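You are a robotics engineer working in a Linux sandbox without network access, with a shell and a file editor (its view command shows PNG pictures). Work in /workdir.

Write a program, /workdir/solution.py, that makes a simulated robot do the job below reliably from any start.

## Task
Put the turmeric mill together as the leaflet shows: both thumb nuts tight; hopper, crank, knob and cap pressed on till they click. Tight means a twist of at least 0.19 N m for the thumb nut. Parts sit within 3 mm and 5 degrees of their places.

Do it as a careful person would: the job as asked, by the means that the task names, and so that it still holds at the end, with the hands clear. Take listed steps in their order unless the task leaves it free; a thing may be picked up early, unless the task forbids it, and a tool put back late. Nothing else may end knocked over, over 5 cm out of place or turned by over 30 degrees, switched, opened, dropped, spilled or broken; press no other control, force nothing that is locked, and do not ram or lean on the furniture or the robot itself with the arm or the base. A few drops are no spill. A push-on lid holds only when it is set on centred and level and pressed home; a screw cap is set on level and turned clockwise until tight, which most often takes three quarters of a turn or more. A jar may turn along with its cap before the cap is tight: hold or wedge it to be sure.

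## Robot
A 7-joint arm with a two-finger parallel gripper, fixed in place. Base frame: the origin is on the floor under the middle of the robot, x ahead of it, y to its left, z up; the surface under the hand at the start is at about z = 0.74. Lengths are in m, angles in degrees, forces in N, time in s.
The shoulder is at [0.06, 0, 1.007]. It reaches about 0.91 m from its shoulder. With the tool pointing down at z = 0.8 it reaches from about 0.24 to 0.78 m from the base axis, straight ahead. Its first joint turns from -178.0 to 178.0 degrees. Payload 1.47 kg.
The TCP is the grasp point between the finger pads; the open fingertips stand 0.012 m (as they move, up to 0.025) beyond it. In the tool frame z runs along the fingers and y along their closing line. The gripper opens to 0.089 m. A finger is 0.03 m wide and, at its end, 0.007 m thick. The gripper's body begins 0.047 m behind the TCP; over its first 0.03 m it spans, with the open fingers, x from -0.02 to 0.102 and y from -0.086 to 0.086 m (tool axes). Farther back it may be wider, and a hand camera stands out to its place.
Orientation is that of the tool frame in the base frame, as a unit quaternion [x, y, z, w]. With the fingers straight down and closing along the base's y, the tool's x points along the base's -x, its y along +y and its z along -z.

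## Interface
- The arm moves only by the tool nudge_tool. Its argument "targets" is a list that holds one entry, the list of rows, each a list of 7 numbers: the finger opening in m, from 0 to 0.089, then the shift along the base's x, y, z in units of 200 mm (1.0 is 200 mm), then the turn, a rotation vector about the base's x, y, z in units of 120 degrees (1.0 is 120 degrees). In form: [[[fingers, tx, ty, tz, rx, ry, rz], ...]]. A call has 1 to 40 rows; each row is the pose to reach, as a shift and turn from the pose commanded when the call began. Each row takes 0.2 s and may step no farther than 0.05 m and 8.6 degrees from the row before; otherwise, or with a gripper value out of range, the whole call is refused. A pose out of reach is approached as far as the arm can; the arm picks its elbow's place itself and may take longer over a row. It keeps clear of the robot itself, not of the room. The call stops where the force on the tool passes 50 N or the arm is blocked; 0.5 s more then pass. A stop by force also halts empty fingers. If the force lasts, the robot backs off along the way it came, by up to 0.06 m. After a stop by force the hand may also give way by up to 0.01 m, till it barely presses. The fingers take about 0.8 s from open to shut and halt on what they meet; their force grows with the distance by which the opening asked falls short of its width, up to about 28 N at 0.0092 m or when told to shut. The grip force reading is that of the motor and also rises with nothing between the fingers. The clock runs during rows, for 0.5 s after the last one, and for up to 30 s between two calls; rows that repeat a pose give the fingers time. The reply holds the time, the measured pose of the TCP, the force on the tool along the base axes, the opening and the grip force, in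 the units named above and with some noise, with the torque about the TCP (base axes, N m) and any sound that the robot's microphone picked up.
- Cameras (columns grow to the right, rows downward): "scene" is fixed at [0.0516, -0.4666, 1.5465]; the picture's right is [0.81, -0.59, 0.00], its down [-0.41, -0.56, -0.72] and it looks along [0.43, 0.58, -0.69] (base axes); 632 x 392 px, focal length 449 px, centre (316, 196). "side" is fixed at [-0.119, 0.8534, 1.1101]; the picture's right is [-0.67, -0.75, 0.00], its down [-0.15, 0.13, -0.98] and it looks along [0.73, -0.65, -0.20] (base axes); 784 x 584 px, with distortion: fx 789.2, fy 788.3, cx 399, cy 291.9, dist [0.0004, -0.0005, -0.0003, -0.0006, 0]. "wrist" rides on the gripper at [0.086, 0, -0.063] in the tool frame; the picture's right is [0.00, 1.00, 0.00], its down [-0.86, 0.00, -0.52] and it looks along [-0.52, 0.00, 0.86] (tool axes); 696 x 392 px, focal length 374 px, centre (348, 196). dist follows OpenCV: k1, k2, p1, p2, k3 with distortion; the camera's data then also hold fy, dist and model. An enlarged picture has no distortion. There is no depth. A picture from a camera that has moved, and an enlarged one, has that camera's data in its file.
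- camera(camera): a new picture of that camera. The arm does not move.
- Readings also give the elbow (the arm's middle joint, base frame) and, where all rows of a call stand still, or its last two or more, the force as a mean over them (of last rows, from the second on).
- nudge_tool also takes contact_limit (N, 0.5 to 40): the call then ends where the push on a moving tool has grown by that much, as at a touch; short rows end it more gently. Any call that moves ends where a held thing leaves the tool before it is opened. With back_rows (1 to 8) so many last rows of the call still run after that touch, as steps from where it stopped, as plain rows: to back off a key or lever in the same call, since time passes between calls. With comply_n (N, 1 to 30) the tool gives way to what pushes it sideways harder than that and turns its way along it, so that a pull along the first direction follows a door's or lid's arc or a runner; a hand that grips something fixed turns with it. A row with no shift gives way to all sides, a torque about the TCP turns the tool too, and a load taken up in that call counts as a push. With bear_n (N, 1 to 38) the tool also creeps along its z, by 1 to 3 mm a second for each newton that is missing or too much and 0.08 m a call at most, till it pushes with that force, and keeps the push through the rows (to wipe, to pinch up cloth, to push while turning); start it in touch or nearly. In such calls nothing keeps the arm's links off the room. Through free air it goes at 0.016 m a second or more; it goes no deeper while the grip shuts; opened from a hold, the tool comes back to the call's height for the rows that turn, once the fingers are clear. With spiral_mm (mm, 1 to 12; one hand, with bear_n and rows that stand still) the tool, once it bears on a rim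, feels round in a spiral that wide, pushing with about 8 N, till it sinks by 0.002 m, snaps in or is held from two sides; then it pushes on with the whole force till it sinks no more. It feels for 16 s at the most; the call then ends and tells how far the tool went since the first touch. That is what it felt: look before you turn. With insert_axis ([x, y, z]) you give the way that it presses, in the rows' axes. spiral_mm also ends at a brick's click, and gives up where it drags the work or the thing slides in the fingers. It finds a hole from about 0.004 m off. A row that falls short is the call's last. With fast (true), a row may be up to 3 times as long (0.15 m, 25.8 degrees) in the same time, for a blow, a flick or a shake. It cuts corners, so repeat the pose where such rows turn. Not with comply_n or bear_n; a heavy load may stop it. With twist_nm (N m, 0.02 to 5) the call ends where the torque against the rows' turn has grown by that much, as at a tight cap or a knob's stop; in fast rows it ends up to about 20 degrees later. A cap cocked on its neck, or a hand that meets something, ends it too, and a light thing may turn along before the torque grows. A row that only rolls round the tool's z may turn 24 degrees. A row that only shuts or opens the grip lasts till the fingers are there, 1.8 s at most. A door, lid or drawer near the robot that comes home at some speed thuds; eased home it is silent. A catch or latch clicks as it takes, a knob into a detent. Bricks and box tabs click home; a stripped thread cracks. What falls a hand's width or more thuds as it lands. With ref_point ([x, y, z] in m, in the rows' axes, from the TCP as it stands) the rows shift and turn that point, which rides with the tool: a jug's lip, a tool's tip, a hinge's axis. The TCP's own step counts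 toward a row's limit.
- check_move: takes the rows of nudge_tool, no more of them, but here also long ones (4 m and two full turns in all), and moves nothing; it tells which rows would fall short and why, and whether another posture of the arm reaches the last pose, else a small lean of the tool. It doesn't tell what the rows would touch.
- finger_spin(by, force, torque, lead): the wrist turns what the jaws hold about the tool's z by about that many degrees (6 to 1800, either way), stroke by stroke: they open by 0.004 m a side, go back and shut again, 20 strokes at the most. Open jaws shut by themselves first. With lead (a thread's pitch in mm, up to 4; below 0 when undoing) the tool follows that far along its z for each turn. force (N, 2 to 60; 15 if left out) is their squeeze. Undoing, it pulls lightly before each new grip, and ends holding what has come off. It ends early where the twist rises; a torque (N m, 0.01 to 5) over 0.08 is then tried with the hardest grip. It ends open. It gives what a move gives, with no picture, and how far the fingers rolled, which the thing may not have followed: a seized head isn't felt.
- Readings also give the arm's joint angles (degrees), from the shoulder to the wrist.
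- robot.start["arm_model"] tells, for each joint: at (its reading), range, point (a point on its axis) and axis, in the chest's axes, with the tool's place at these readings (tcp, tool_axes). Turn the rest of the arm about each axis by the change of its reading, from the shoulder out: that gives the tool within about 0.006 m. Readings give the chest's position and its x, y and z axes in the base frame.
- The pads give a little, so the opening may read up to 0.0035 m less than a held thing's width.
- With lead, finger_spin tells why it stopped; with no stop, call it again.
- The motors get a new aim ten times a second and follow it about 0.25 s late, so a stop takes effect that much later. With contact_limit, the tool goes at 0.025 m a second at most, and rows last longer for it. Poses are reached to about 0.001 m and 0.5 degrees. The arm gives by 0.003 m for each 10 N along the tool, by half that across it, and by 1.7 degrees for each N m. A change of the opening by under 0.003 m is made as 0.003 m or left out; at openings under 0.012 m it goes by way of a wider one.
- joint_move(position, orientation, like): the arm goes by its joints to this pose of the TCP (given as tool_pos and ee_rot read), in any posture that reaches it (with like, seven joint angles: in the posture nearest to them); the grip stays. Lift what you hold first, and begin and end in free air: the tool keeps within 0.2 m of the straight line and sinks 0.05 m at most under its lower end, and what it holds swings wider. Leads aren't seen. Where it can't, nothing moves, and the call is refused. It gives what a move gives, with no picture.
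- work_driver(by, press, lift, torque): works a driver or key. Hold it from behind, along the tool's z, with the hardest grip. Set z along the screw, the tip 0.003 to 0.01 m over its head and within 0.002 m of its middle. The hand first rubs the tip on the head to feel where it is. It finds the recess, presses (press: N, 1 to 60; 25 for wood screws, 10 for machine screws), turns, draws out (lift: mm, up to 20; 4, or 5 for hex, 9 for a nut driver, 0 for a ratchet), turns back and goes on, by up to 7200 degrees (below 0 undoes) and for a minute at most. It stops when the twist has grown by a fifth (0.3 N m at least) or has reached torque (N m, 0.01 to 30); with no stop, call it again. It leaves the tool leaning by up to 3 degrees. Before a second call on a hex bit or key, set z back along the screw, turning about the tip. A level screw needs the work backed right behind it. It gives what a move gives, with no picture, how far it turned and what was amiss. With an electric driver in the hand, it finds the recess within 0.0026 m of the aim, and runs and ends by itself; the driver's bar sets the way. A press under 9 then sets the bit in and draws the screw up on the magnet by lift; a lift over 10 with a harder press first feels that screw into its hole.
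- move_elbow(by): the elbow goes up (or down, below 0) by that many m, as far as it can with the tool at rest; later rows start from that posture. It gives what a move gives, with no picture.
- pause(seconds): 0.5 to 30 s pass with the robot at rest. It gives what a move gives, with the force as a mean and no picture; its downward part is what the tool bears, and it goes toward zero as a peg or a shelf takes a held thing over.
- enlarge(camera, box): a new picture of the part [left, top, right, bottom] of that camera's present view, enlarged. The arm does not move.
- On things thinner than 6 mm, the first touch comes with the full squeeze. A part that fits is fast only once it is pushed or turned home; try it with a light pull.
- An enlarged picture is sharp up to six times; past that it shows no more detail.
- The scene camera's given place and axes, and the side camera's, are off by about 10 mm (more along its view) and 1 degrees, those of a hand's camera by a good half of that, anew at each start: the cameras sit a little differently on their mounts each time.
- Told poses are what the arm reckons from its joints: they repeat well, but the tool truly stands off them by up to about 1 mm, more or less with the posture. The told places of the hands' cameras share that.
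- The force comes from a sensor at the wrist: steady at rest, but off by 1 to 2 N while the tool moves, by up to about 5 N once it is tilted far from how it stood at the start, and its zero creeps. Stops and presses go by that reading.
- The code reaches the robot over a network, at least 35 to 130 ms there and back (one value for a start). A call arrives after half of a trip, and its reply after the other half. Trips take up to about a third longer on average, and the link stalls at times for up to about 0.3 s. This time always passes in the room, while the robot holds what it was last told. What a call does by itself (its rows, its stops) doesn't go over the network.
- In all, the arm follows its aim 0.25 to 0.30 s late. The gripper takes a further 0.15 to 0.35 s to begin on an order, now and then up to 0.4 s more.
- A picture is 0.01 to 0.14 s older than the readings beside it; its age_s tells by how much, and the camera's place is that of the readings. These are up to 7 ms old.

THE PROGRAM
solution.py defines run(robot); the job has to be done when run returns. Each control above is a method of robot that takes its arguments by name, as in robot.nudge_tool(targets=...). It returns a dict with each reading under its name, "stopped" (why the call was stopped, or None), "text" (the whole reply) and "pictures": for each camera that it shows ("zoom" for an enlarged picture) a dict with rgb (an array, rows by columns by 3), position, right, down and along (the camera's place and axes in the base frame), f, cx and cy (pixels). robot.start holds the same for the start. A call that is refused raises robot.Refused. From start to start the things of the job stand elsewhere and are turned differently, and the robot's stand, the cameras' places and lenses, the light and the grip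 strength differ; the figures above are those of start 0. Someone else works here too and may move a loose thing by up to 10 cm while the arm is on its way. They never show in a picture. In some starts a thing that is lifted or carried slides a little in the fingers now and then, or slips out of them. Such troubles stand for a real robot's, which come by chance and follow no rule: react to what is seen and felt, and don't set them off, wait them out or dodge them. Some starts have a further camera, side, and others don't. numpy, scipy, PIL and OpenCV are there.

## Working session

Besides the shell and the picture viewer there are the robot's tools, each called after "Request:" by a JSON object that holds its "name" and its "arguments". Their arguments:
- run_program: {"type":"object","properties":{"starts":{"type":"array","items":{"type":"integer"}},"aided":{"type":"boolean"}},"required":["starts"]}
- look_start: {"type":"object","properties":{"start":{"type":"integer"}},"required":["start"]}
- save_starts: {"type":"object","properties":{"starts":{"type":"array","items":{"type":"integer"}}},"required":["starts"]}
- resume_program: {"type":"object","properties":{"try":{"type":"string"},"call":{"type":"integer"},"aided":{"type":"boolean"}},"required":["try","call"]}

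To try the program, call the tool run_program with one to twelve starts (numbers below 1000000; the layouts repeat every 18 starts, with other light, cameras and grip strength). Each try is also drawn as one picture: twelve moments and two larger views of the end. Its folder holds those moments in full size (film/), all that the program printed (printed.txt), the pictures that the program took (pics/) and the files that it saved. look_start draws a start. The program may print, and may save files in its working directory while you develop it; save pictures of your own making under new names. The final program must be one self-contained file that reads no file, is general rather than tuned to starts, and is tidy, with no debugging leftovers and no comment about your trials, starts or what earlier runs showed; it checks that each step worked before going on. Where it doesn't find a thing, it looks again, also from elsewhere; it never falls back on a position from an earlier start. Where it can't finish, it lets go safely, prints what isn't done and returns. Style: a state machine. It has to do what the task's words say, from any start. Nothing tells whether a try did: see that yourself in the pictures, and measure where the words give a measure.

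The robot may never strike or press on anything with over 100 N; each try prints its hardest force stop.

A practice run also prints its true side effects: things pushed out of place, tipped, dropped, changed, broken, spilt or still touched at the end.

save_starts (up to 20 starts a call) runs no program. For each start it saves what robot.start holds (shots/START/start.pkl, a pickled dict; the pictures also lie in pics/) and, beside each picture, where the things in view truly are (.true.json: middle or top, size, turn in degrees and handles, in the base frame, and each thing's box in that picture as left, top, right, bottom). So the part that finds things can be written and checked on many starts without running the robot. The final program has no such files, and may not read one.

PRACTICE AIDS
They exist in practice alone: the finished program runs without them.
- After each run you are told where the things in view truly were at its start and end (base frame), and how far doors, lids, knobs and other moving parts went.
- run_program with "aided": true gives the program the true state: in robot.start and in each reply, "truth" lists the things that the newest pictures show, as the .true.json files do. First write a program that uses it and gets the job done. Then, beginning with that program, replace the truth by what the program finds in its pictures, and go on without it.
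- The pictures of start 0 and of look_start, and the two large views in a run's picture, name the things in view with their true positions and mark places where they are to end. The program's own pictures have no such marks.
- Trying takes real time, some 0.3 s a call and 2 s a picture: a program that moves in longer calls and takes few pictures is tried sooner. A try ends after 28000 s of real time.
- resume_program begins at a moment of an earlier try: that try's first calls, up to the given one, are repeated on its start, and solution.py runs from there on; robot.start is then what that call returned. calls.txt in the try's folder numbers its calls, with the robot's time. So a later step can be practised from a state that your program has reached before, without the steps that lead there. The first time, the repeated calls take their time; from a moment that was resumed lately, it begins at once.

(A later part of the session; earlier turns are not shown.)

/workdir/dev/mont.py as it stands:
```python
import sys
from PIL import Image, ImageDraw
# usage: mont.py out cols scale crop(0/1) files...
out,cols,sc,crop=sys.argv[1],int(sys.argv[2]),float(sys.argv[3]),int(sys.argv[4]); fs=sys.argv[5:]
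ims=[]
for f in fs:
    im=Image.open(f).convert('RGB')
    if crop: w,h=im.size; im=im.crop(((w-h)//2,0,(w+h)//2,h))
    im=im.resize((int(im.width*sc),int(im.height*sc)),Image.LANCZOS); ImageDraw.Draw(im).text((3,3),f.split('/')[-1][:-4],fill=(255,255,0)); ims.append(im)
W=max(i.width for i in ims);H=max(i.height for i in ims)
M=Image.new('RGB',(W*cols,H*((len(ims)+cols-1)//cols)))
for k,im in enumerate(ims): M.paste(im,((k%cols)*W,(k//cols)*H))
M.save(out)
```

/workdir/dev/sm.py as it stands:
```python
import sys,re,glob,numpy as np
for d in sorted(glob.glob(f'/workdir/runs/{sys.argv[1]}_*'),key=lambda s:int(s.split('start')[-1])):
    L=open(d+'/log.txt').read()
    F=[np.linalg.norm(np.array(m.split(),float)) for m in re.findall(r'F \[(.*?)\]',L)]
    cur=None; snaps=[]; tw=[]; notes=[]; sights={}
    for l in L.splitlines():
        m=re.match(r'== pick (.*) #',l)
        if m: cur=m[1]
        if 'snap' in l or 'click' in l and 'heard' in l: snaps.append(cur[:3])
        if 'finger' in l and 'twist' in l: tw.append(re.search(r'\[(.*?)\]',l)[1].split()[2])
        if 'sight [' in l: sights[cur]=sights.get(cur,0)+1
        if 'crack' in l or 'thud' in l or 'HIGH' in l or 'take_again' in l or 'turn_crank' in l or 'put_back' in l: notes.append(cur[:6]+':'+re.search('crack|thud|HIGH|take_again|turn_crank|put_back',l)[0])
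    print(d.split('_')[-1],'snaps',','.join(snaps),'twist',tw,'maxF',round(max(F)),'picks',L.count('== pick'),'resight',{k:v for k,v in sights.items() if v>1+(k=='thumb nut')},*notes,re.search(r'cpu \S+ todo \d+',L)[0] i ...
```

Request:
{"name": "run_program", "arguments": {"starts": [34,35,36,37,38,39,40,41,42,43,44,45]}}

```text
start 34: the program ran to its end; ended at 1132 s after 530 calls; force stops 0; side effects: none; picture: runs/039_start34/film.png
truly, at the start (base frame, m): catch scoop middle [0.631, 0.24, 0.757], turned 22.0 degrees; six-sided ring burr middle [0.433, 0.081, 0.757], turned -32.0 degrees; mill spindle middle [0.74, 0.285, 0.808], turned -84.0 degrees; brass spacer middle [0.53, 0.308, 0.746], turned 39.0 degrees; cone burr middle [0.701, 0.089, 0.753], turned -105.0 degrees; feed auger middle [0.471, -0.01, 0.75], turned -122.0 degrees; bearing bridge middle [0.532, -0.246, 0.745], turned -53.0 degrees; flanged bush middle [0.494, -0.081, 0.749], turned -18.0 degrees; fineness ring middle [0.759, -0.245, 0.745], turned -171.0 degrees; brass hopper middle [0.741, 0.005, 0.762], turned 129.0 degrees; thumb nut middle [0.408, -0.239, 0.747], turned -66.0 degrees; thumb nut middle [0.811, -0.283, 0.747], turned -3.0 degrees; mill crank middle [0.724, -0.463, 0.752], turned 13.0 degrees; crank knob middle [0.631, -0.125, 0.753], turned -59.0 degrees; red spindle cap middle [0.72, -0.141, 0.747], turned -135.0 degrees
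truly, at the end (base frame, m): catch scoop middle [0.598, 0.025, 0.767], turned -90.0 degrees; six-sided ring burr middle [0.618, 0.025, 0.819], turned 31.0 degrees; mill spindle middle [0.618, 0.025, 0.861], turned -23.0 degrees; brass spacer middle [0.618, 0.025, 0.814], turned 112.0 degrees; cone burr middle [0.618, 0.025, 0.833], turned -4.0 degrees; feed auger middle [0.618, 0.025, 0.857], turned -68.0 degrees; bearing bridge middle [0.618, 0.026, 0.879], turned 90.0 degrees; flanged bush middle [0.618, 0.025, 0.884], turned 90.0 degrees; fineness ring middle [0.618, 0.025, 0.898], turned -65.0 degrees; brass hopper middle [0.618, 0.025, 0.842], turned -142.0 degrees; thumb nut middle [0.618, 0.075, 0.891], turned 35.0 degrees; thumb nut middle [0.618, -0.025, 0.891], turned -98.0 degrees; mill crank middle [0.618, -0.007, 0.916], turned -90.0 degrees; crank knob middle [0.618, -0.042, 0.931], turned -144.0 degrees; red spindle cap middle [0.618, 0.024, 0.924], turned -30.0 degrees
The mill is put together.

start 35: the program ran to its end; ended at 1064 s after 508 calls; force stops 0; side effects: none; picture: runs/039_start35/film.png
truly, at the start (base frame, m): catch scoop middle [0.705, 0.108, 0.757], turned -77.0 degrees; six-sided ring burr middle [0.578, 0.162, 0.757], turned 31.0 degrees; mill spindle middle [0.548, 0.327, 0.808], turned -111.0 degrees; brass spacer middle [0.388, 0.167, 0.746], turned 10.0 degrees; cone burr middle [0.648, 0.206, 0.753], turned 137.0 degrees; feed auger middle [0.497, 0.059, 0.75], turned 131.0 degrees; bearing bridge middle [0.58, -0.251, 0.745], turned -10.0 degrees; flanged bush middle [0.646, -0.374, 0.749], turned 10.0 degrees; fineness ring middle [0.68, -0.158, 0.745], turned -106.0 degrees; brass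 hopper middle [0.799, -0.087, 0.762], turned -180.0 degrees; thumb nut middle [0.503, 0.142, 0.747], turned 86.0 degrees; thumb nut middle [0.552, -0.063, 0.747], turned 22.0 degrees; mill crank middle [0.771, 0.011, 0.752], turned 41.0 degrees; crank knob middle [0.457, -0.217, 0.753], turned 134.0 degrees; red spindle cap middle [0.605, -0.083, 0.747], turned 83.0 degrees; lemon scent wick middle [0.538, -0.5, 0.758], turned -90.0 degrees
truly, at the end (base frame, m): catch scoop middle [0.598, 0.025, 0.767], turned -90.0 degrees; six-sided ring burr middle [0.618, 0.025, 0.819], turned 91.0 degrees; mill spindle middle [0.619, 0.025, 0.861], turned -51.0 degrees; brass spacer middle [0.618, 0.025, 0.814], turned 79.0 degrees; cone burr middle [0.618, 0.025, 0.833], turned -161.0 degrees; feed auger middle [0.618, 0.025, 0.857], turned -120.0 degrees; bearing bridge middle [0.618, 0.025, 0.879], turned 90.0 degrees; flanged bush middle [0.619, 0.025, 0.884], turned 135.0 degrees; fineness ring middle [0.619, 0.025, 0.898], turned 4.0 degrees; brass hopper middle [0.618, 0.025, 0.842], turned -91.0 degrees; thumb nut middle [0.618, 0.075, 0.891], turned 140.0 degrees; thumb nut middle [0.618, -0.025, 0.891], turned -89.0 degrees; mill crank middle [0.619, -0.007, 0.916], turned -91.0 degrees; crank knob middle [0.618, -0.042, 0.931], turned 59.0 degrees; red spindle cap middle [0.619, 0.024, 0.924], turned 37.0 degrees
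! 371 bridge what the fingers met is not as wide as the bridge
The mill is put together.

start 36: the program ran to its end; ended at 1112 s after 544 calls; force stops 0; side effects: none; picture: runs/039_start36/film.png
truly, at the start (base frame, m): catch scoop middle [0.491, 0.313, 0.757], turned 116.0 degrees; six-sided ring burr middle [0.75, 0.221, 0.757], turned 54.0 degrees; mill spindle middle [0.64, 0.37, 0.808], turned -66.0 degrees; brass spacer middle [0.593, 0.512, 0.746], turned -42.0 degrees; cone burr middle [0.622, 0.242, 0.753], turned 93.0 degrees; feed auger middle [0.483, 0.004, 0.75], turned 173.0 degrees; bearing bridge middle [0.388, -0.062, 0.745], turned 84.0 degrees; flanged bush middle [0.431, -0.23, 0.749], turned 44.0 degrees; fineness ring middle [0.58, -0.215, 0.745], turned 170.0 degrees; brass hopper middle [0.799, 0.068, 0.762], turned 54.0 degrees; thumb nut middle [0.707, 0.135, 0.747], turned -96.0 degrees; thumb nut middle [0.569, -0.069, 0.747], turned 69.0 degrees; mill crank middle [0.496, 0.154, 0.752], turned -82.0 degrees; crank knob middle [0.553, 0.019, 0.753], turned -95.0 degrees; red spindle cap middle [0.714, -0.131, 0.747], turned 6.0 degrees
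truly, at the end (base frame, m): catch scoop middle [0.598, 0.125, 0.767], turned -90.0 degrees; six-sided ring burr middle [0.618, 0.125, 0.819], turned 90.0 degrees; mill spindle middle [0.618, 0.125, 0.861], turned -7.0 degrees; brass spacer middle [0.618, 0.125, 0.814], turned 6.0 degrees; cone burr middle [0.618, 0.125, 0.833], turned -136.0 degrees; feed auger middle [0.618, 0.125, 0.857], turned -98.0 degrees; bearing bridge middle [0.618, 0.125, 0.879], turned -90.0 degrees; flanged bush middle [0.618, 0.125, 0.884], turned 158.0 degrees; fineness ring middle [0.618, 0.125, 0.898], turned -66.0 degrees; brass hopper middle [0.618, 0.125, 0.842], turned 143.0 degrees; thumb nut middle [0.618, 0.075, 0.891], turned -43.0 degrees; thumb nut middle [0.618, 0.175, 0.891], turned 148.0 degrees; mill crank middle [0.618, 0.093, 0.916], turned -90.0 degrees; crank knob middle [0.618, 0.058, 0.931], turned 21.0 degrees; red spindle cap middle [0.618, 0.124, 0.924], turned 111.0 degrees
! 243 cone burr the arm was stopped on its way (stopped in row 5: the held thing left 
! 280 cone burr the arm was stopped on its way (stopped in row 6: the held thing left 
The mill is put together.

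start 37: the program ran to its end; ended at 1102 s after 547 calls; force stops 0; side effects: none; picture: runs/039_start37/film.png
truly, at the start (base frame, m): catch scoop middle [0.43, 0.236, 0.757], turned -81.0 degrees; six-sided ring burr middle [0.526, 0.56, 0.757], turned 14.0 degrees; mill spindle middle [0.681, 0.337, 0.808], turned -74.0 degrees; brass spacer middle [0.537, 0.423, 0.746], turned -18.0 degrees; cone burr middle [0.684, 0.451, 0.753], turned 15.0 degrees; feed auger middle [0.48, 0.407, 0.75], turned -21.0 degrees; bearing bridge middle [0.719, 0.175, 0.745], turned -110.0 degrees; flanged bush middle [0.52, 0.139, 0.749], turned 36.0 degrees; fineness ring middle [0.387, 0.101, 0.745], turned 87.0 degrees; brass hopper middle [0.56, -0.188, 0.762], turned -81.0 degrees; thumb nut middle [0.735, -0.077, 0.747], turned 2.0 degrees; thumb nut middle [0.763, -0.263, 0.747], turned -156.0 degrees; mill crank middle [0.526, -0.089, 0.752], turned 159.0 degrees; crank knob middle [0.438, -0.166, 0.753], turned 24.0 degrees; red spindle cap middle [0.735, -0.032, 0.747], turned -173.0 degrees; lemon scent wick middle [0.538, -0.4, 0.758], turned -90.0 degrees
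truly, at the end (base frame, m): catch scoop middle [0.598, 0.125, 0.767], turned -90.0 degrees; six-sided ring burr middle [0.618, 0.125, 0.819], turned 30.0 degrees; mill spindle middle [0.618, 0.125, 0.861], turned -15.0 degrees; brass spacer middle [0.618, 0.125, 0.814], turned 45.0 degrees; cone burr middle [0.618, 0.125, 0.833], turned 60.0 degrees; feed auger middle [0.618, 0.125, 0.857], turned 25.0 degrees; bearing bridge middle [0.618, 0.125, 0.879], turned -90.0 degrees; flanged bush middle [0.618, 0.125, 0.884], turned 112.0 degrees; fineness ring middle [0.618, 0.125, 0.898], turned 158.0 degrees; brass hopper middle [0.618, 0.125, 0.842], turned 24.0 degrees; thumb nut middle [0.618, 0.075, 0.891], turned 90.0 degrees; thumb nut middle [0.618, 0.175, 0.891], turned -70.0 degrees; mill crank middle [0.618, 0.093, 0.916], turned -90.0 degrees; crank knob middle [0.618, 0.058, 0.931], turned -179.0 degrees; red spindle cap middle [0.618, 0.124, 0.924], turned -83.0 degrees
! 475 thumb nut the arm was stopped on its way (stopped in row 6: the held thing left 
The mill is put together.

start 38: the program ran to its end; ended at 1114 s after 542 calls; force stops 0; side effects: none; picture: runs/039_start38/film.png
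truly, at the start (base frame, m): catch scoop middle [0.71, 0.231, 0.757], turned 73.0 degrees; six-sided ring burr middle [0.592, 0.187, 0.757], turned 41.0 degrees; mill spindle middle [0.648, 0.345, 0.808], turned -90.0 degrees; brass spacer middle [0.749, 0.37, 0.746], turned 42.0 degrees; cone burr middle [0.553, 0.371, 0.753], turned 151.0 degrees; feed auger middle [0.532, 0.101, 0.75], turned 14.0 degrees; bearing bridge middle [0.554, -0.328, 0.745], turned -31.0 degrees; flanged bush middle [0.485, 0.107, 0.749], turned -61.0 degrees; fineness ring middle [0.67, -0.352, 0.745], turned 146.0 degrees; brass hopper middle [0.549, -0.164, 0.762], turned -10.0 degrees; thumb nut middle [0.453, -0.241, 0.747], turned -95.0 degrees; thumb nut middle [0.416, 0.033, 0.747], turned 33.0 degrees; mill crank middle [0.672, -0.06, 0.752], turned -61.0 degrees; crank knob middle [0.737, -0.212, 0.753], turned 32.0 degrees; red spindle cap middle [0.531, 0.036, 0.747], turned 0.0 degrees; lemon scent wick middle [0.538, -0.45, 0.758], turned -90.0 degrees
truly, at the end (base frame, m): catch scoop middle [0.598, 0.075, 0.767], turned -90.0 degrees; six-sided ring burr middle [0.618, 0.075, 0.819], turned -149.0 degrees; mill spindle middle [0.618, 0.074, 0.861], turned -29.0 degrees; brass spacer middle [0.618, 0.075, 0.814], turned 119.0 degrees; cone burr middle [0.618, 0.075, 0.833], turned -161.0 degrees; feed auger middle [0.618, 0.075, 0.857], turned 24.0 degrees; bearing bridge middle [0.618, 0.074, 0.879], turned 90.0 degrees; flanged bush middle [0.619, 0.074, 0.884], turned -16.0 degrees; fineness ring middle [0.619, 0.074, 0.898], turned -93.0 degrees; brass hopper middle [0.618, 0.075, 0.842], turned 93.0 degrees; thumb nut middle [0.618, 0.125, 0.891], turned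 3.0 degrees; thumb nut middle [0.618, 0.025, 0.891], turned 94.0 degrees; mill crank middle [0.619, 0.042, 0.916], turned -90.0 degrees; crank knob middle [0.619, 0.007, 0.931], turned -136.0 degrees; red spindle cap middle [0.619, 0.074, 0.924], turned 104.0 degrees
The mill is put together.

start 39: the program ran to its end; ended at 1073 s after 522 calls; force stops 0; side effects: none; picture: runs/039_start39/film.png
truly, at the start (base frame, m): catch scoop middle [0.534, 0.09, 0.757], turned 178.0 degrees; six-sided ring burr middle [0.67, 0.091, 0.757], turned 92.0 degrees; mill spindle middle [0.561, 0.231, 0.808], turned -107.0 degrees; brass spacer middle [0.65, 0.327, 0.746], turned 138.0 degrees; cone burr middle [0.381, 0.025, 0.753], turned 98.0 degrees; feed auger middle [0.466, 0.325, 0.75], turned 126.0 degrees; bearing bridge middle [0.653, -0.267, 0.745], turned -127.0 degrees; flanged bush middle [0.452, -0.099, 0.749], turned 87.0 degrees; fineness ring middle [0.748, -0.295, 0.745], turned 40.0 degrees; brass hopper middle [0.747, -0.04, 0.762], turned 20.0 degrees; thumb nut middle [0.551, -0.357, 0.747], turned 150.0 degrees; thumb nut middle [0.566, -0.2, 0.747], turned -137.0 degrees; mill crank middle [0.837, -0.308, 0.752], turned 63.0 degrees; crank knob middle [0.52, -0.11, 0.753], turned 169.0 degrees; red spindle cap middle [0.804, -0.239, 0.747], turned -174.0 degrees
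truly, at the end (base frame, m): catch scoop middle [0.598, -0.026, 0.767], turned -90.0 degrees; six-sided ring burr middle [0.618, -0.025, 0.819], turned -29.0 degrees; mill spindle middle [0.618, -0.025, 0.861], turned 131.0 degrees; brass spacer middle [0.618, -0.025, 0.814], turned 17.0 degrees; cone burr middle [0.618, -0.025, 0.833], turned 14.0 degrees; feed auger middle [0.618, -0.025, 0.857], turned -11.0 degrees; bearing bridge middle [0.618, -0.025, 0.879], turned 90.0 degrees; flanged bush middle [0.619, -0.026, 0.884], turned 3.0 degrees; fineness ring middle [0.619, -0.026, 0.898], turned -32.0 degrees; brass hopper middle [0.618, -0.025, 0.842], turned -69.0 degrees; thumb nut middle [0.618, 0.025, 0.891], turned -112.0 degrees; thumb nut middle [0.618, -0.075, 0.891], turned 132.0 degrees; mill crank middle [0.618, -0.058, 0.916], turned -91.0 degrees; crank knob middle [0.617, -0.092, 0.931], turned 34.0 degrees; red spindle cap middle [0.619, -0.026, 0.924], turned 110.0 degrees; spindle holder middle [0.56, 0.231, 0.755], turned -107.0 degrees
! 139 scoop the scoop does not slide in
The mill is put together.

start 40: the program ran to its end; ended at 1074 s after 506 calls; force stops 0; side effects: none; picture: runs/039_start40/film.png
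truly, at the start (base frame, m): catch scoop middle [0.717, 0.229, 0.757], turned 151.0 degrees; six-sided ring burr middle [0.607, 0.204, 0.757], turned 146.0 degrees; mill spindle middle [0.667, 0.39, 0.808], turned -85.0 degrees; brass spacer middle [0.462, 0.244, 0.746], turned -83.0 degrees; cone burr middle [0.451, 0.297, 0.753], turned -2.0 degrees; feed auger middle [0.624, -0.041, 0.75], turned -71.0 degrees; bearing bridge middle [0.851, -0.293, 0.745], turned -47.0 degrees; flanged bush middle [0.459, -0.15, 0.749], turned 167.0 degrees; fineness ring middle [0.644, -0.128, 0.745], turned 57.0 degrees; brass hopper middle [0.393, 0.158, 0.762], turned -131.0 degrees; thumb nut middle [0.727, 0.111, 0.747], turned 177.0 degrees; thumb nut middle [0.639, -0.339, 0.747], turned -22.0 degrees; mill crank middle [0.503, -0.072, 0.752], turned -90.0 degrees; crank knob middle [0.564, -0.036, 0.753], turned -161.0 degrees; red spindle cap middle [0.618, -0.197, 0.747], turned -65.0 degrees
truly, at the end (base frame, m): catch scoop middle [0.597, 0.074, 0.767], turned -90.0 degrees; six-sided ring burr middle [0.618, 0.075, 0.819], turned 151.0 degrees; mill spindle middle [0.618, 0.075, 0.861], turned -25.0 degrees; brass spacer middle [0.618, 0.075, 0.814], turned -78.0 degrees; cone burr middle [0.618, 0.075, 0.833], turned 70.0 degrees; feed auger middle [0.618, 0.075, 0.857], turned -35.0 degrees; bearing bridge middle [0.618, 0.075, 0.879], turned 90.0 degrees; flanged bush middle [0.618, 0.075, 0.884], turned -90.0 degrees; fineness ring middle [0.618, 0.074, 0.898], turned 154.0 degrees; brass hopper middle [0.618, 0.075, 0.842], turned -71.0 degrees; thumb nut middle [0.618, 0.025, 0.891], turned -129.0 degrees; thumb nut middle [0.618, 0.125, 0.891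], turned 78.0 degrees; mill crank middle [0.618, 0.042, 0.916], turned -90.0 degrees; crank knob middle [0.618, 0.008, 0.931], turned 1.0 degrees; red spindle cap middle [0.618, 0.074, 0.924], turned 39.0 degrees
The mill is put together.

start 41: the program ran to its end; ended at 622 s after 368 calls; force stops 1, the hardest at 53 N; side effects: none; picture: runs/039_start41/film.png
truly, at the start (base frame, m): catch scoop middle [0.556, 0.185, 0.757], turned 114.0 degrees; six-sided ring burr middle [0.435, 0.008, 0.757], turned 66.0 degrees; mill spindle middle [0.554, 0.32, 0.808], turned -78.0 degrees; brass spacer middle [0.694, 0.202, 0.746], turned -8.0 degrees; cone burr middle [0.705, 0.285, 0.753], turned 64.0 degrees; feed auger middle [0.702, 0.073, 0.75], turned 151.0 degrees; bearing bridge middle [0.498, -0.247, 0.745], turned 65.0 degrees; flanged bush middle [0.506, 0.061, 0.749], turned 40.0 degrees; fineness ring middle [0.625, -0.113, 0.745], turned -65.0 degrees; brass hopper middle [0.767, -0.393, 0.762], turned -8.0 degrees; thumb nut middle [0.697, 0.15, 0.747], turned 142.0 degrees; thumb nut middle [0.709, -0.006, 0.747], turned -170.0 degrees; mill crank middle [0.773, -0.003, 0.752], turned 84.0 degrees; crank knob middle [0.642, -0.347, 0.753], turned -106.0 degrees; red spindle cap middle [0.691, -0.256, 0.747], turned 122.0 degrees; spindle holder middle [0.553, 0.32, 0.755], turned -78.0 degrees
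truly, at the end (base frame, m): catch scoop middle [0.598, 0.025, 0.767], turned -90.0 degrees; six-sided ring burr middle [0.618, 0.025, 0.819], turned 150.0 degrees; mill spindle middle [0.794, 0.067, 0.745], turned -60.0 degrees; brass spacer middle [0.618, 0.025, 0.814], turned 16.0 degrees; cone burr middle [0.617, 0.024, 0.833], turned 99.0 degrees; feed auger middle [0.646, 0.033, 0.839], turned -136.0 degrees; bearing bridge middle [0.498, -0.247, 0.745], turned 65.0 degrees; flanged bush middle [0.427, 0.099, 0.749], turned 25.0 degrees; fineness ring middle [0.625, -0.113, 0.745], turned -65.0 degrees; brass hopper middle [0.633, 0.025, 0.843], turned 132.0 degrees; thumb nut middle [0.697, 0.15, 0.747], turned 142.0 degrees; thumb nut middle [0.709, -0.006, 0.747], turned -170.0 degrees; mill crank middle [0.773, -0.003, 0.752], turned 84.0 degrees; crank knob middle [0.642, -0.347, 0.753], turned -106.0 degrees; red spindle cap middle [0.691, -0.256, 0.747], turned 122.0 degrees; mill leaflet middle [0.85, 0.317, 0.873], turned -89.0 degrees
! 381 hopper the hopper did not click
! 396 hopper the hopper is not on the mill
! 503 hopper the hopper is nowhere to be seen
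! 606 hopper the hopper is nowhere to be seen
Stopped: the hopper is nowhere to be seen. Not done: hopper, bridge, bush, thumb nut, thumb nut, fineness ring, crank, cap, knob.

start 42: the program ran to its end; ended at 1095 s after 502 calls; force stops 0; side effects: none; picture: runs/039_start42/film.png
truly, at the start (base frame, m): catch scoop middle [0.456, 0.073, 0.757], turned 59.0 degrees; six-sided ring burr middle [0.629, 0.327, 0.757], turned -42.0 degrees; mill spindle middle [0.644, 0.194, 0.808], turned -97.0 degrees; brass spacer middle [0.703, 0.277, 0.746], turned -159.0 degrees; cone burr middle [0.574, 0.432, 0.753], turned -135.0 degrees; feed auger middle [0.728, 0.164, 0.75], turned -99.0 degrees; bearing bridge middle [0.517, -0.065, 0.745], turned -81.0 degrees; flanged bush middle [0.707, -0.147, 0.749], turned -80.0 degrees; fineness ring middle [0.683, -0.437, 0.745], turned -76.0 degrees; brass hopper middle [0.881, -0.098, 0.762], turned -23.0 degrees; thumb nut middle [0.769, -0.238, 0.747], turned 152.0 degrees; thumb nut middle [0.893, -0.223, 0.747], turned 53.0 degrees; mill crank middle [0.633, -0.145, 0.752], turned 81.0 degrees; crank knob middle [0.709, -0.32, 0.753], turned -29.0 degrees; red spindle cap middle [0.429, -0.164, 0.747], turned -123.0 degrees; lemon scent wick middle [0.588, -0.5, 0.758], turned -90.0 degrees
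truly, at the end (base frame, m): catch scoop middle [0.648, 0.025, 0.767], turned -90.0 degrees; six-sided ring burr middle [0.668, 0.025, 0.819], turned -31.0 degrees; mill spindle middle [0.668, 0.025, 0.861], turned -22.0 degrees; cone burr middle [0.668, 0.025, 0.833], turned -89.0 degrees; feed auger middle [0.668, 0.025, 0.857], turned -64.0 degrees; bearing bridge middle [0.668, 0.025, 0.879], turned 90.0 degrees; flanged bush middle [0.668, 0.025, 0.884], turned 22.0 degrees; fineness ring middle [0.668, 0.025, 0.898], turned 43.0 degrees; brass hopper middle [0.668, 0.025, 0.842], turned 97.0 degrees; thumb nut middle [0.668, 0.075, 0.891], turned -124.0 degrees; thumb nut middle [0.668, -0.025, 0.891], turned -87.0 degrees; mill crank middle [0.668, -0.007, 0.916], turned -91.0 degrees; crank knob middle [0.668, -0.041, 0.932], turned 179.0 degrees; red spindle cap middle [0.669, 0.025, 0.924], turned -4.0 degrees; spindle holder middle [0.645, 0.194, 0.755], turned -97.0 degrees
The mill is put together.

start 43: the program ran to its end; ended at 1309 s after 677 calls; force stops 0; side effects: none; picture: runs/039_start43/film.png
truly, at the start (base frame, m): catch scoop middle [0.445, 0.01, 0.757], turned 115.0 degrees; six-sided ring burr middle [0.606, -0.061, 0.757], turned 78.0 degrees; mill spindle middle [0.572, 0.381, 0.808], turned -72.0 degrees; brass spacer middle [0.31, 0.258, 0.746], turned 126.0 degrees; cone burr middle [0.465, 0.298, 0.753], turned -156.0 degrees; feed auger middle [0.595, 0.554, 0.75], turned 166.0 degrees; bearing bridge middle [0.671, 0.242, 0.745], turned 96.0 degrees; flanged bush middle [0.712, -0.231, 0.749], turned 87.0 degrees; fineness ring middle [0.568, -0.252, 0.745], turned -66.0 degrees; brass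 hopper middle [0.556, -0.163, 0.762], turned 111.0 degrees; thumb nut middle [0.415, 0.228, 0.747], turned -5.0 degrees; thumb nut middle [0.544, -0.312, 0.747], turned 5.0 degrees; mill crank middle [0.437, -0.333, 0.752], turned -55.0 degrees; crank knob middle [0.42, -0.092, 0.753], turned -47.0 degrees; red spindle cap middle [0.887, -0.127, 0.747], turned 109.0 degrees
truly, at the end (base frame, m): catch scoop middle [0.597, 0.075, 0.767], turned -89.0 degrees; six-sided ring burr middle [0.618, 0.075, 0.819], turned 90.0 degrees; mill spindle middle [0.618, 0.075, 0.861], turned -13.0 degrees; brass spacer middle [0.618, 0.075, 0.814], turned 157.0 degrees; cone burr middle [0.618, 0.075, 0.833], turned -120.0 degrees; feed auger middle [0.618, 0.075, 0.857], turned 124.0 degrees; bearing bridge middle [0.618, 0.075, 0.879], turned 90.0 degrees; flanged bush middle [0.618, 0.075, 0.884], turned -175.0 degrees; fineness ring middle [0.618, 0.075, 0.898], turned 91.0 degrees; brass hopper middle [0.618, 0.075, 0.842], turned -144.0 degrees; thumb nut middle [0.618, 0.125, 0.891], turned 46.0 degrees; thumb nut middle [0.618, 0.025, 0.891], turned 145.0 degrees; mill crank middle [0.618, 0.043, 0.916], turned -91.0 degrees; crank knob middle [0.617, 0.008, 0.932], turned 46.0 degrees; red spindle cap middle [0.618, 0.074, 0.924], turned -163.0 degrees
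! 214 cone burr the arm was stopped on its way (stopped in row 3: the held thing left 
! 336 auger the arm was stopped on its way (stopped in row 29: the held thing left
! 559 thumb nut the thumb nut slipped out of the fingers
! 994 fineness ring the arm was stopped on its way (stopped in row 9: the held thing left 
The mill is put together.

start 44: the program ran to its end; ended at 1024 s after 483 calls; force stops 0; side effects: none; picture: runs/039_start44/film.png
truly, at the start (base frame, m): catch scoop middle [0.493, 0.455, 0.757], turned -28.0 degrees; six-sided ring burr middle [0.693, 0.475, 0.757], turned 171.0 degrees; mill spindle middle [0.527, 0.319, 0.808], turned -121.0 degrees; brass spacer middle [0.438, 0.327, 0.746], turned 101.0 degrees; cone burr middle [0.481, 0.136, 0.753], turned -134.0 degrees; feed auger middle [0.378, 0.206, 0.75], turned 58.0 degrees; bearing bridge middle [0.354, -0.281, 0.745], turned -133.0 degrees; flanged bush middle [0.525, -0.257, 0.749], turned -84.0 degrees; fineness ring middle [0.496, -0.009, 0.745], turned -175.0 degrees; brass hopper middle [0.698, -0.184, 0.762], turned -169.0 degrees; thumb nut middle [0.643, -0.072, 0.747], turned -172.0 degrees; thumb nut middle [0.705, 0.147, 0.747], turned 124.0 degrees; mill crank middle [0.457, 0.072, 0.752], turned 14.0 degrees; crank knob middle [0.376, -0.089, 0.753], turned 61.0 degrees; red spindle cap middle [0.517, -0.108, 0.747], turned -161.0 degrees
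truly, at the end (base frame, m): catch scoop middle [0.597, 0.075, 0.767], turned -90.0 degrees; six-sided ring burr middle [0.618, 0.075, 0.819], turned -150.0 degrees; mill spindle middle [0.618, 0.074, 0.861], turned -60.0 degrees; brass spacer middle [0.618, 0.075, 0.814], turned 172.0 degrees; cone burr middle [0.618, 0.075, 0.833], turned -77.0 degrees; feed auger middle [0.618, 0.075, 0.857], turned 114.0 degrees; bearing bridge middle [0.618, 0.075, 0.879], turned 90.0 degrees; flanged bush middle [0.618, 0.074, 0.884], turned 44.0 degrees; fineness ring middle [0.618, 0.074, 0.898], turned -59.0 degrees; brass hopper middle [0.618, 0.075, 0.842], turned -62.0 degrees; thumb nut middle [0.618, 0.125, 0.891], turned -103.0 degrees; thumb nut middle [0.618, 0.025, 0.891], turned 144.0 degrees; mill crank middle [0.618, 0.042, 0.916], turned -91.0 degrees; crank knob middle [0.617, 0.007, 0.931], turned -166.0 degrees; red spindle cap middle [0.618, 0.074, 0.924], turned -57.0 degrees
The mill is put together.

start 45: the program ran to its end; ended at 1148 s after 535 calls; force stops 0; side effects: none; picture: runs/039_start45/film.png
truly, at the start (base frame, m): catch scoop middle [0.531, 0.39, 0.757], turned 42.0 degrees; six-sided ring burr middle [0.579, 0.568, 0.757], turned 111.0 degrees; mill spindle middle [0.691, 0.378, 0.808], turned -63.0 degrees; brass spacer middle [0.494, 0.296, 0.746], turned 11.0 degrees; cone burr middle [0.486, 0.209, 0.753], turned 86.0 degrees; feed auger middle [0.67, 0.172, 0.75], turned 172.0 degrees; bearing bridge middle [0.759, -0.136, 0.745], turned -100.0 degrees; flanged bush middle [0.554, -0.127, 0.749], turned 70.0 degrees; fineness ring middle [0.391, 0.073, 0.745], turned 73.0 degrees; brass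 hopper middle [0.724, -0.323, 0.762], turned -177.0 degrees; thumb nut middle [0.707, 0.093, 0.747], turned -123.0 degrees; thumb nut middle [0.657, -0.147, 0.747], turned 94.0 degrees; mill crank middle [0.484, 0.109, 0.752], turned 137.0 degrees; crank knob middle [0.599, -0.348, 0.753], turned -11.0 degrees; red spindle cap middle [0.575, -0.277, 0.747], turned 39.0 degrees
truly, at the end (base frame, m): catch scoop middle [0.598, 0.075, 0.767], turned -90.0 degrees; six-sided ring burr middle [0.618, 0.075, 0.819], turned 149.0 degrees; mill spindle middle [0.618, 0.074, 0.861], turned -4.0 degrees; brass spacer middle [0.618, 0.075, 0.814], turned 75.0 degrees; cone burr middle [0.618, 0.075, 0.833], turned 155.0 degrees; feed auger middle [0.618, 0.075, 0.857], turned -147.0 degrees; bearing bridge middle [0.618, 0.075, 0.879], turned 90.0 degrees; flanged bush middle [0.619, 0.074, 0.884], turned -180.0 degrees; fineness ring middle [0.619, 0.074, 0.898], turned 153.0 degrees; brass hopper middle [0.618, 0.075, 0.842], turned -58.0 degrees; thumb nut middle [0.618, 0.025, 0.891], turned -85.0 degrees; thumb nut middle [0.618, 0.125, 0.891], turned -180.0 degrees; mill crank middle [0.618, 0.042, 0.916], turned -91.0 degrees; crank knob middle [0.618, 0.008, 0.931], turned -179.0 degrees; red spindle cap middle [0.619, 0.074, 0.924], turned 158.0 degrees
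! 168 scoop the scoop does not slide in
The mill is put together.
```

```bash
cd /workdir && python3 dev/sm.py 039; sed -n '/pick auger/,$p' runs/039_start41/log.txt | cut -c1-220 | head -60
```

```text
start34 snaps hop,cra,cap,kno twist ['142.3', '145.6'] maxF 26 picks 21 resight {'thumb nut': 3} knob:turn_crank cpu 74.21 todo 0
start35 snaps hop,cra,cap,kno twist ['144.6', '143.8'] maxF 27 picks 19 resight {} knob:turn_crank cpu 69.48 todo 0
start36 snaps hop,cra,cap,kno twist ['143.8', '141.1'] maxF 27 picks 22 resight {} thumb :HIGH cpu 82.54 todo 0
start37 snaps hop,cra,cap,kno twist ['146.4', '144.3'] maxF 24 picks 21 resight {} knob:turn_crank cpu 79.63 todo 0
start38 snaps hop,cra,cap,kno twist ['145.1', '144.7'] maxF 29 picks 21 resight {} knob:turn_crank cpu 73.59 todo 0
start39 snaps hop,cra,cap,kno twist ['145.5', '144.2'] maxF 24 picks 19 resight {'scoop': 2} scoop:put_back cpu 76.4 todo 0
start40 snaps hop,cra,cap,kno twist ['148.3', '148.4'] maxF 32 picks 19 resight {} knob:turn_crank cpu 75.42 todo 0
start41 snaps  twist [] maxF 50 picks 10 resight {} hopper:thud cpu 131.64 todo 9
start42 snaps hop,cra,cap,kno twist ['144.8', '144.6'] maxF 23 picks 20 resight {} cpu 72.75 todo 0
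start43 snaps hop,cra,cap,kno twist ['145.3', '145.'] maxF 29 picks 25 resight {} auger:thud knob:turn_crank cpu 114.82 todo 0
start44 snaps hop,cra,cap,kno twist ['145.5', '146.7'] maxF 26 picks 19 resight {} knob:turn_crank cpu 63.34 todo 0
start45 snaps hop,cra,cap,kno twist ['144.', '142.9'] maxF 32 picks 19 resight {'scoop': 2} scoop:put_back thumb :HIGH knob:turn_crank cpu 73.39 todo 0
== pick auger #172 t 268.6 [0.703, 0.072, 0.74] tilt 0 lean 0 cost 0.7 seat
  found [ 0.27  0.04 -0.  ] [0. 0. 0.] 0.66 s026
   #179 nudge_ 5 t 280.9 [-47.8  84.5   3.5] F [-0.3 -0.6 -0.1] w 36.8  
  lower_in auger #181 t 283.8
  route 1 28 z 84 cpu 0.11
  inhand [ 0.12 -0.45 -0.  ] [ 0. -0. -0.] 0.67  [ -0.3  -0.8 206.8] s027
  sight [  0.1    0.28 184.67] [0.72, 0.8] s028
   #187 nudge_ 6 t 296.4 [ -0.6  -0.3 118.5] F [ 0.  -0.5  0.1] w 20.4  
  measure auger 1 [ 0.47 -0.02  0.  ] [-0.1  0.   0. ] 0.67 s029
== pick hopper #193 t 302.8 [0.768, -0.394, 0.74] tilt 0 lean 30 cost 3.41 [ 0.48 -0.42  0.74]
  found [-0.    0.12 -0.5 ] [0. 0. 0.] 0.86 s030
   #200 nudge_ 5 t 313.1 [421.  152.2  45.6] F [-0.2 -0.4 -0.1] w 88.8  
  set_down hopper #202 t 316.2
  route 2 17 z 98 cpu 0.06
  inhand [-0.06 -0.34 -0.03] [-0.  -0.4 -0. ] 0.78  [ 441.  -142.2   14.7] s031
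   #205 nudge_ 2 t 322.2 [ 442.5 -142.4   -0.6] F [ 0.  -0.4  0.2] w 73.6 stopped in row 5: the force on the tool changed by as much a 
== pick hopper #207 t 325.2 [0.477, -0.417, 0.74] tilt 0 lean 0 cost 0.42 seat
  found [-0.16  0.22 -0.31] [0. 0. 0.] 0.7 s032
   #214 nudge_ 5 t 333.6 [ 442.1 -143.    38.7] F [ 0.  -0.2 -0.1] w 88.8  
  lower_in hopper #216 t 336.6
  route 1 37 z 93 cpu 0.1
  inhand [ 1.54 -0.36 -0.  ] [-0.  -0.2  0. ] 0.61  [ -1.8  -0.5 197.7] s033
  sight [ -0.16  -0.3  184.85] [0.71] s034
   #221 nudge_ 6 t 352.5 [-0.3 -0.7 87. ] F [ 0.  -0.7 -0.6] w 74.0  
  measure hopper 1 [ 0.68 -0.47  0.  ] [-0.3 -0.   0. ] 0.78 s035
  press hopper #226 t 358.0
   #230 nudge_ t 365.8 [ -0.  -31.6 185.8] F [-17.6  -0.8  46.3] w 7.2  
   #231 nudge_ 3 t 366.6 [  0.9 -30.7 186.8] F [-3.8 -1.6  5.3] w 7.2 stopped in row 2: the force on the tool passed its limit at  
   #232 nudge_ t 368.2 [  0.1 -30.2 186.6] F [-5.7 -1.5 11.8] w 7.2  
   #233 nudge_ t 369.5 [  0.1 -29.3 186.8] F [-6.9 -1.4 16. ] w 7.2  
   #234 nudge_ t 370.7 [ -0.1 -29.2 186.8] F [-8.  -0.9 19.4] w 7.2  
   #235 nudge_ t 371.9 [ -0.3 -28.4 186.9] F [-9.8 -0.9 23. ] w 7.2  
   #236 nudge_ t 373.2 [ -0.5 -27.7 187. ] F [-10.8  -0.5  26.4] w 7.2  
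   #237 nudge_ t 374.4 [ -0.8 -27.3 186.8] F [-12.7  -0.6  30.5] w 7.2  
   #238 nudge_ t 375.6 [ -0.8 -26.5 186.9] F [-13.6  -0.2  33.9] w 7.2  
   #239 nudge_ t 376.9 [ -0.8 -25.7 187.1] F [-14.9  -0.5  37.5] w 7.2  
   #240 nudge_ t 378.1 [ -0.6 -25.2 187.2] F [-14.6  -0.8  40.7] w 7.2  
   #241 nudge_ t 379.9 [  1.1 -29.4 186.9] F [-0.3 -2.   4.1] w 6.8  
   #242 nudge_ t 381.2 [  0.6 -28.8 186.7] F [-10.3  -2.3  41.7] w 6.8  
!! recover the hopper did not click #242 381.2 [  0.6 -28.8 186.7]
   #243 nudge_ t 382.4 [  0.9 -35.6 185.4] F [-1.7 -2.   6.1] w 6.8  
  measure hopper 1 [0.48 0.67 0.  ] [-0.1 -0.1  0. ] 0.24 s036
  measure hopper 2 [-0.    0.38  0.24] [ 0.1 -0.1 -0. ] 0.23 s037
  measure hopper 3 [0.01 0.49 0.05] [ 0.1 -0.2 -0. ] 0.22 s038
!! recover the hopper is not on the mill #253 396.7 [  0.1  20.7 233.7]
  search hopper #254 t 398.4
   #255 nudge_ t 400.4 [  0.4  20.  277.2] F [-0.1 -0.4  0. ] w 88.8  {'heard': 'thud'}
  study hopper #307 [0.663, 0.028, 0.773] tilt 45 -> 74  0.04 s039
  study hopper #315 [0.703, 0.007, 0.777] tilt 90 -> 90 LEANING 0.02 s040
!! recover the hopper is nowhere to be seen #315 503.8 [ 34.4  99.1 180.8]
  search  #316 t 524.2
  study hopper #359 [0.656, 0.013, 0.775] tilt 45 -> 45 LEANING 0.04 s041
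  study hopper #367 [0.713, 0.024, 0.762] tilt 180 -> 180  0.03 s042
!! give_up the hopper is nowhere to be seen #367 606.6 [ 13.6 108.5 165.8]
END t 622.1 cpu 131.64 todo 9
```

```bash
cd /workdir && sed -n '221,233p' runs/039_start41/calls.txt | cut -c1-330; ls runs/039_start41/film; python3 dev/mont.py /tmp/m.png 2 1 0 runs/039_start41/s034* runs/039_start41/s035* runs/039_start41/s036* runs/039_start41/s037*; grep -n "set_opening" dev/p*.py | cut -c1-150; grep -n "Press(" dev/p*.py
```

```text
221 352.5 s nudge_tool
222 354.0 s nudge_tool
223 355.6 s nudge_tool
224 357.0 s joint_move
225 358.0 s nudge_tool
226 358.1 s enlarge
227 360.2 s nudge_tool
228 361.5 s nudge_tool
229 364.1 s joint_move
230 365.8 s nudge_tool
231 366.6 s nudge_tool
232 368.2 s nudge_tool
233 369.5 s nudge_tool
00_0s.png
01_22s.png
02_69s.png
03_94s.png
04_117s.png
05_152s.png
06_203s.png
07_255s.png
08_316s.png
09_392s.png
10_524s.png
11_622s.png
dev/p4_arm.py:146:    def set_opening(self, opening):
dev/p6_bench.py:85:        self.arm.set_opening(WIDE_OPEN)
dev/p6_bench.py:269:            self.arm.set_opening(WIDE_OPEN)
dev/p6_bench.py:341:        self.arm.set_opening(WIDE_OPEN)
dev/p7_hand.py:33:        arm.set_opening(grip.width - 12 * MM)
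dev/p7_hand.py:35:            arm.set_opening(opening)
dev/p7_hand.py:99:        self.arm.set_opening(self.grip.width + 8 * MM)
dev/p8_job.py:226:        arm.set_opening(grip.opening)
dev/p8_job.py:397:        arm.set_opening(grip.width + 8 * MM)
dev/p8_job.py:427:        arm.set_opening(press.opening * MM)
dev/p8_job.py:480:            arm.set_opening(grip.opening)
dev/p8_job.py:520:            arm.set_opening(move.grip.width + 8 * MM)
dev/p2_parts.py:160:    Job(HOPPER, (0, 0, 80), 185, 88, press=Press(44.5, front=37, lean=25)),
dev/p2_parts.py:166:    Job(CRANK, (0, 0, 164), 185, 165, SPINDLE_END, yaws=(180, 0), press=Press(12, opening=12)),
dev/p2_parts.py:167:    Job(CAP, (0, 0, 176.5), 185, 177, SPINDLE_END, press=Press(15)),
dev/p2_parts.py:168:    Job(KNOB, (PIN_X, 0, 172), 188, 173, CRANK_PIN, yaws=(0, 180, 270), press=Press(38)),
```

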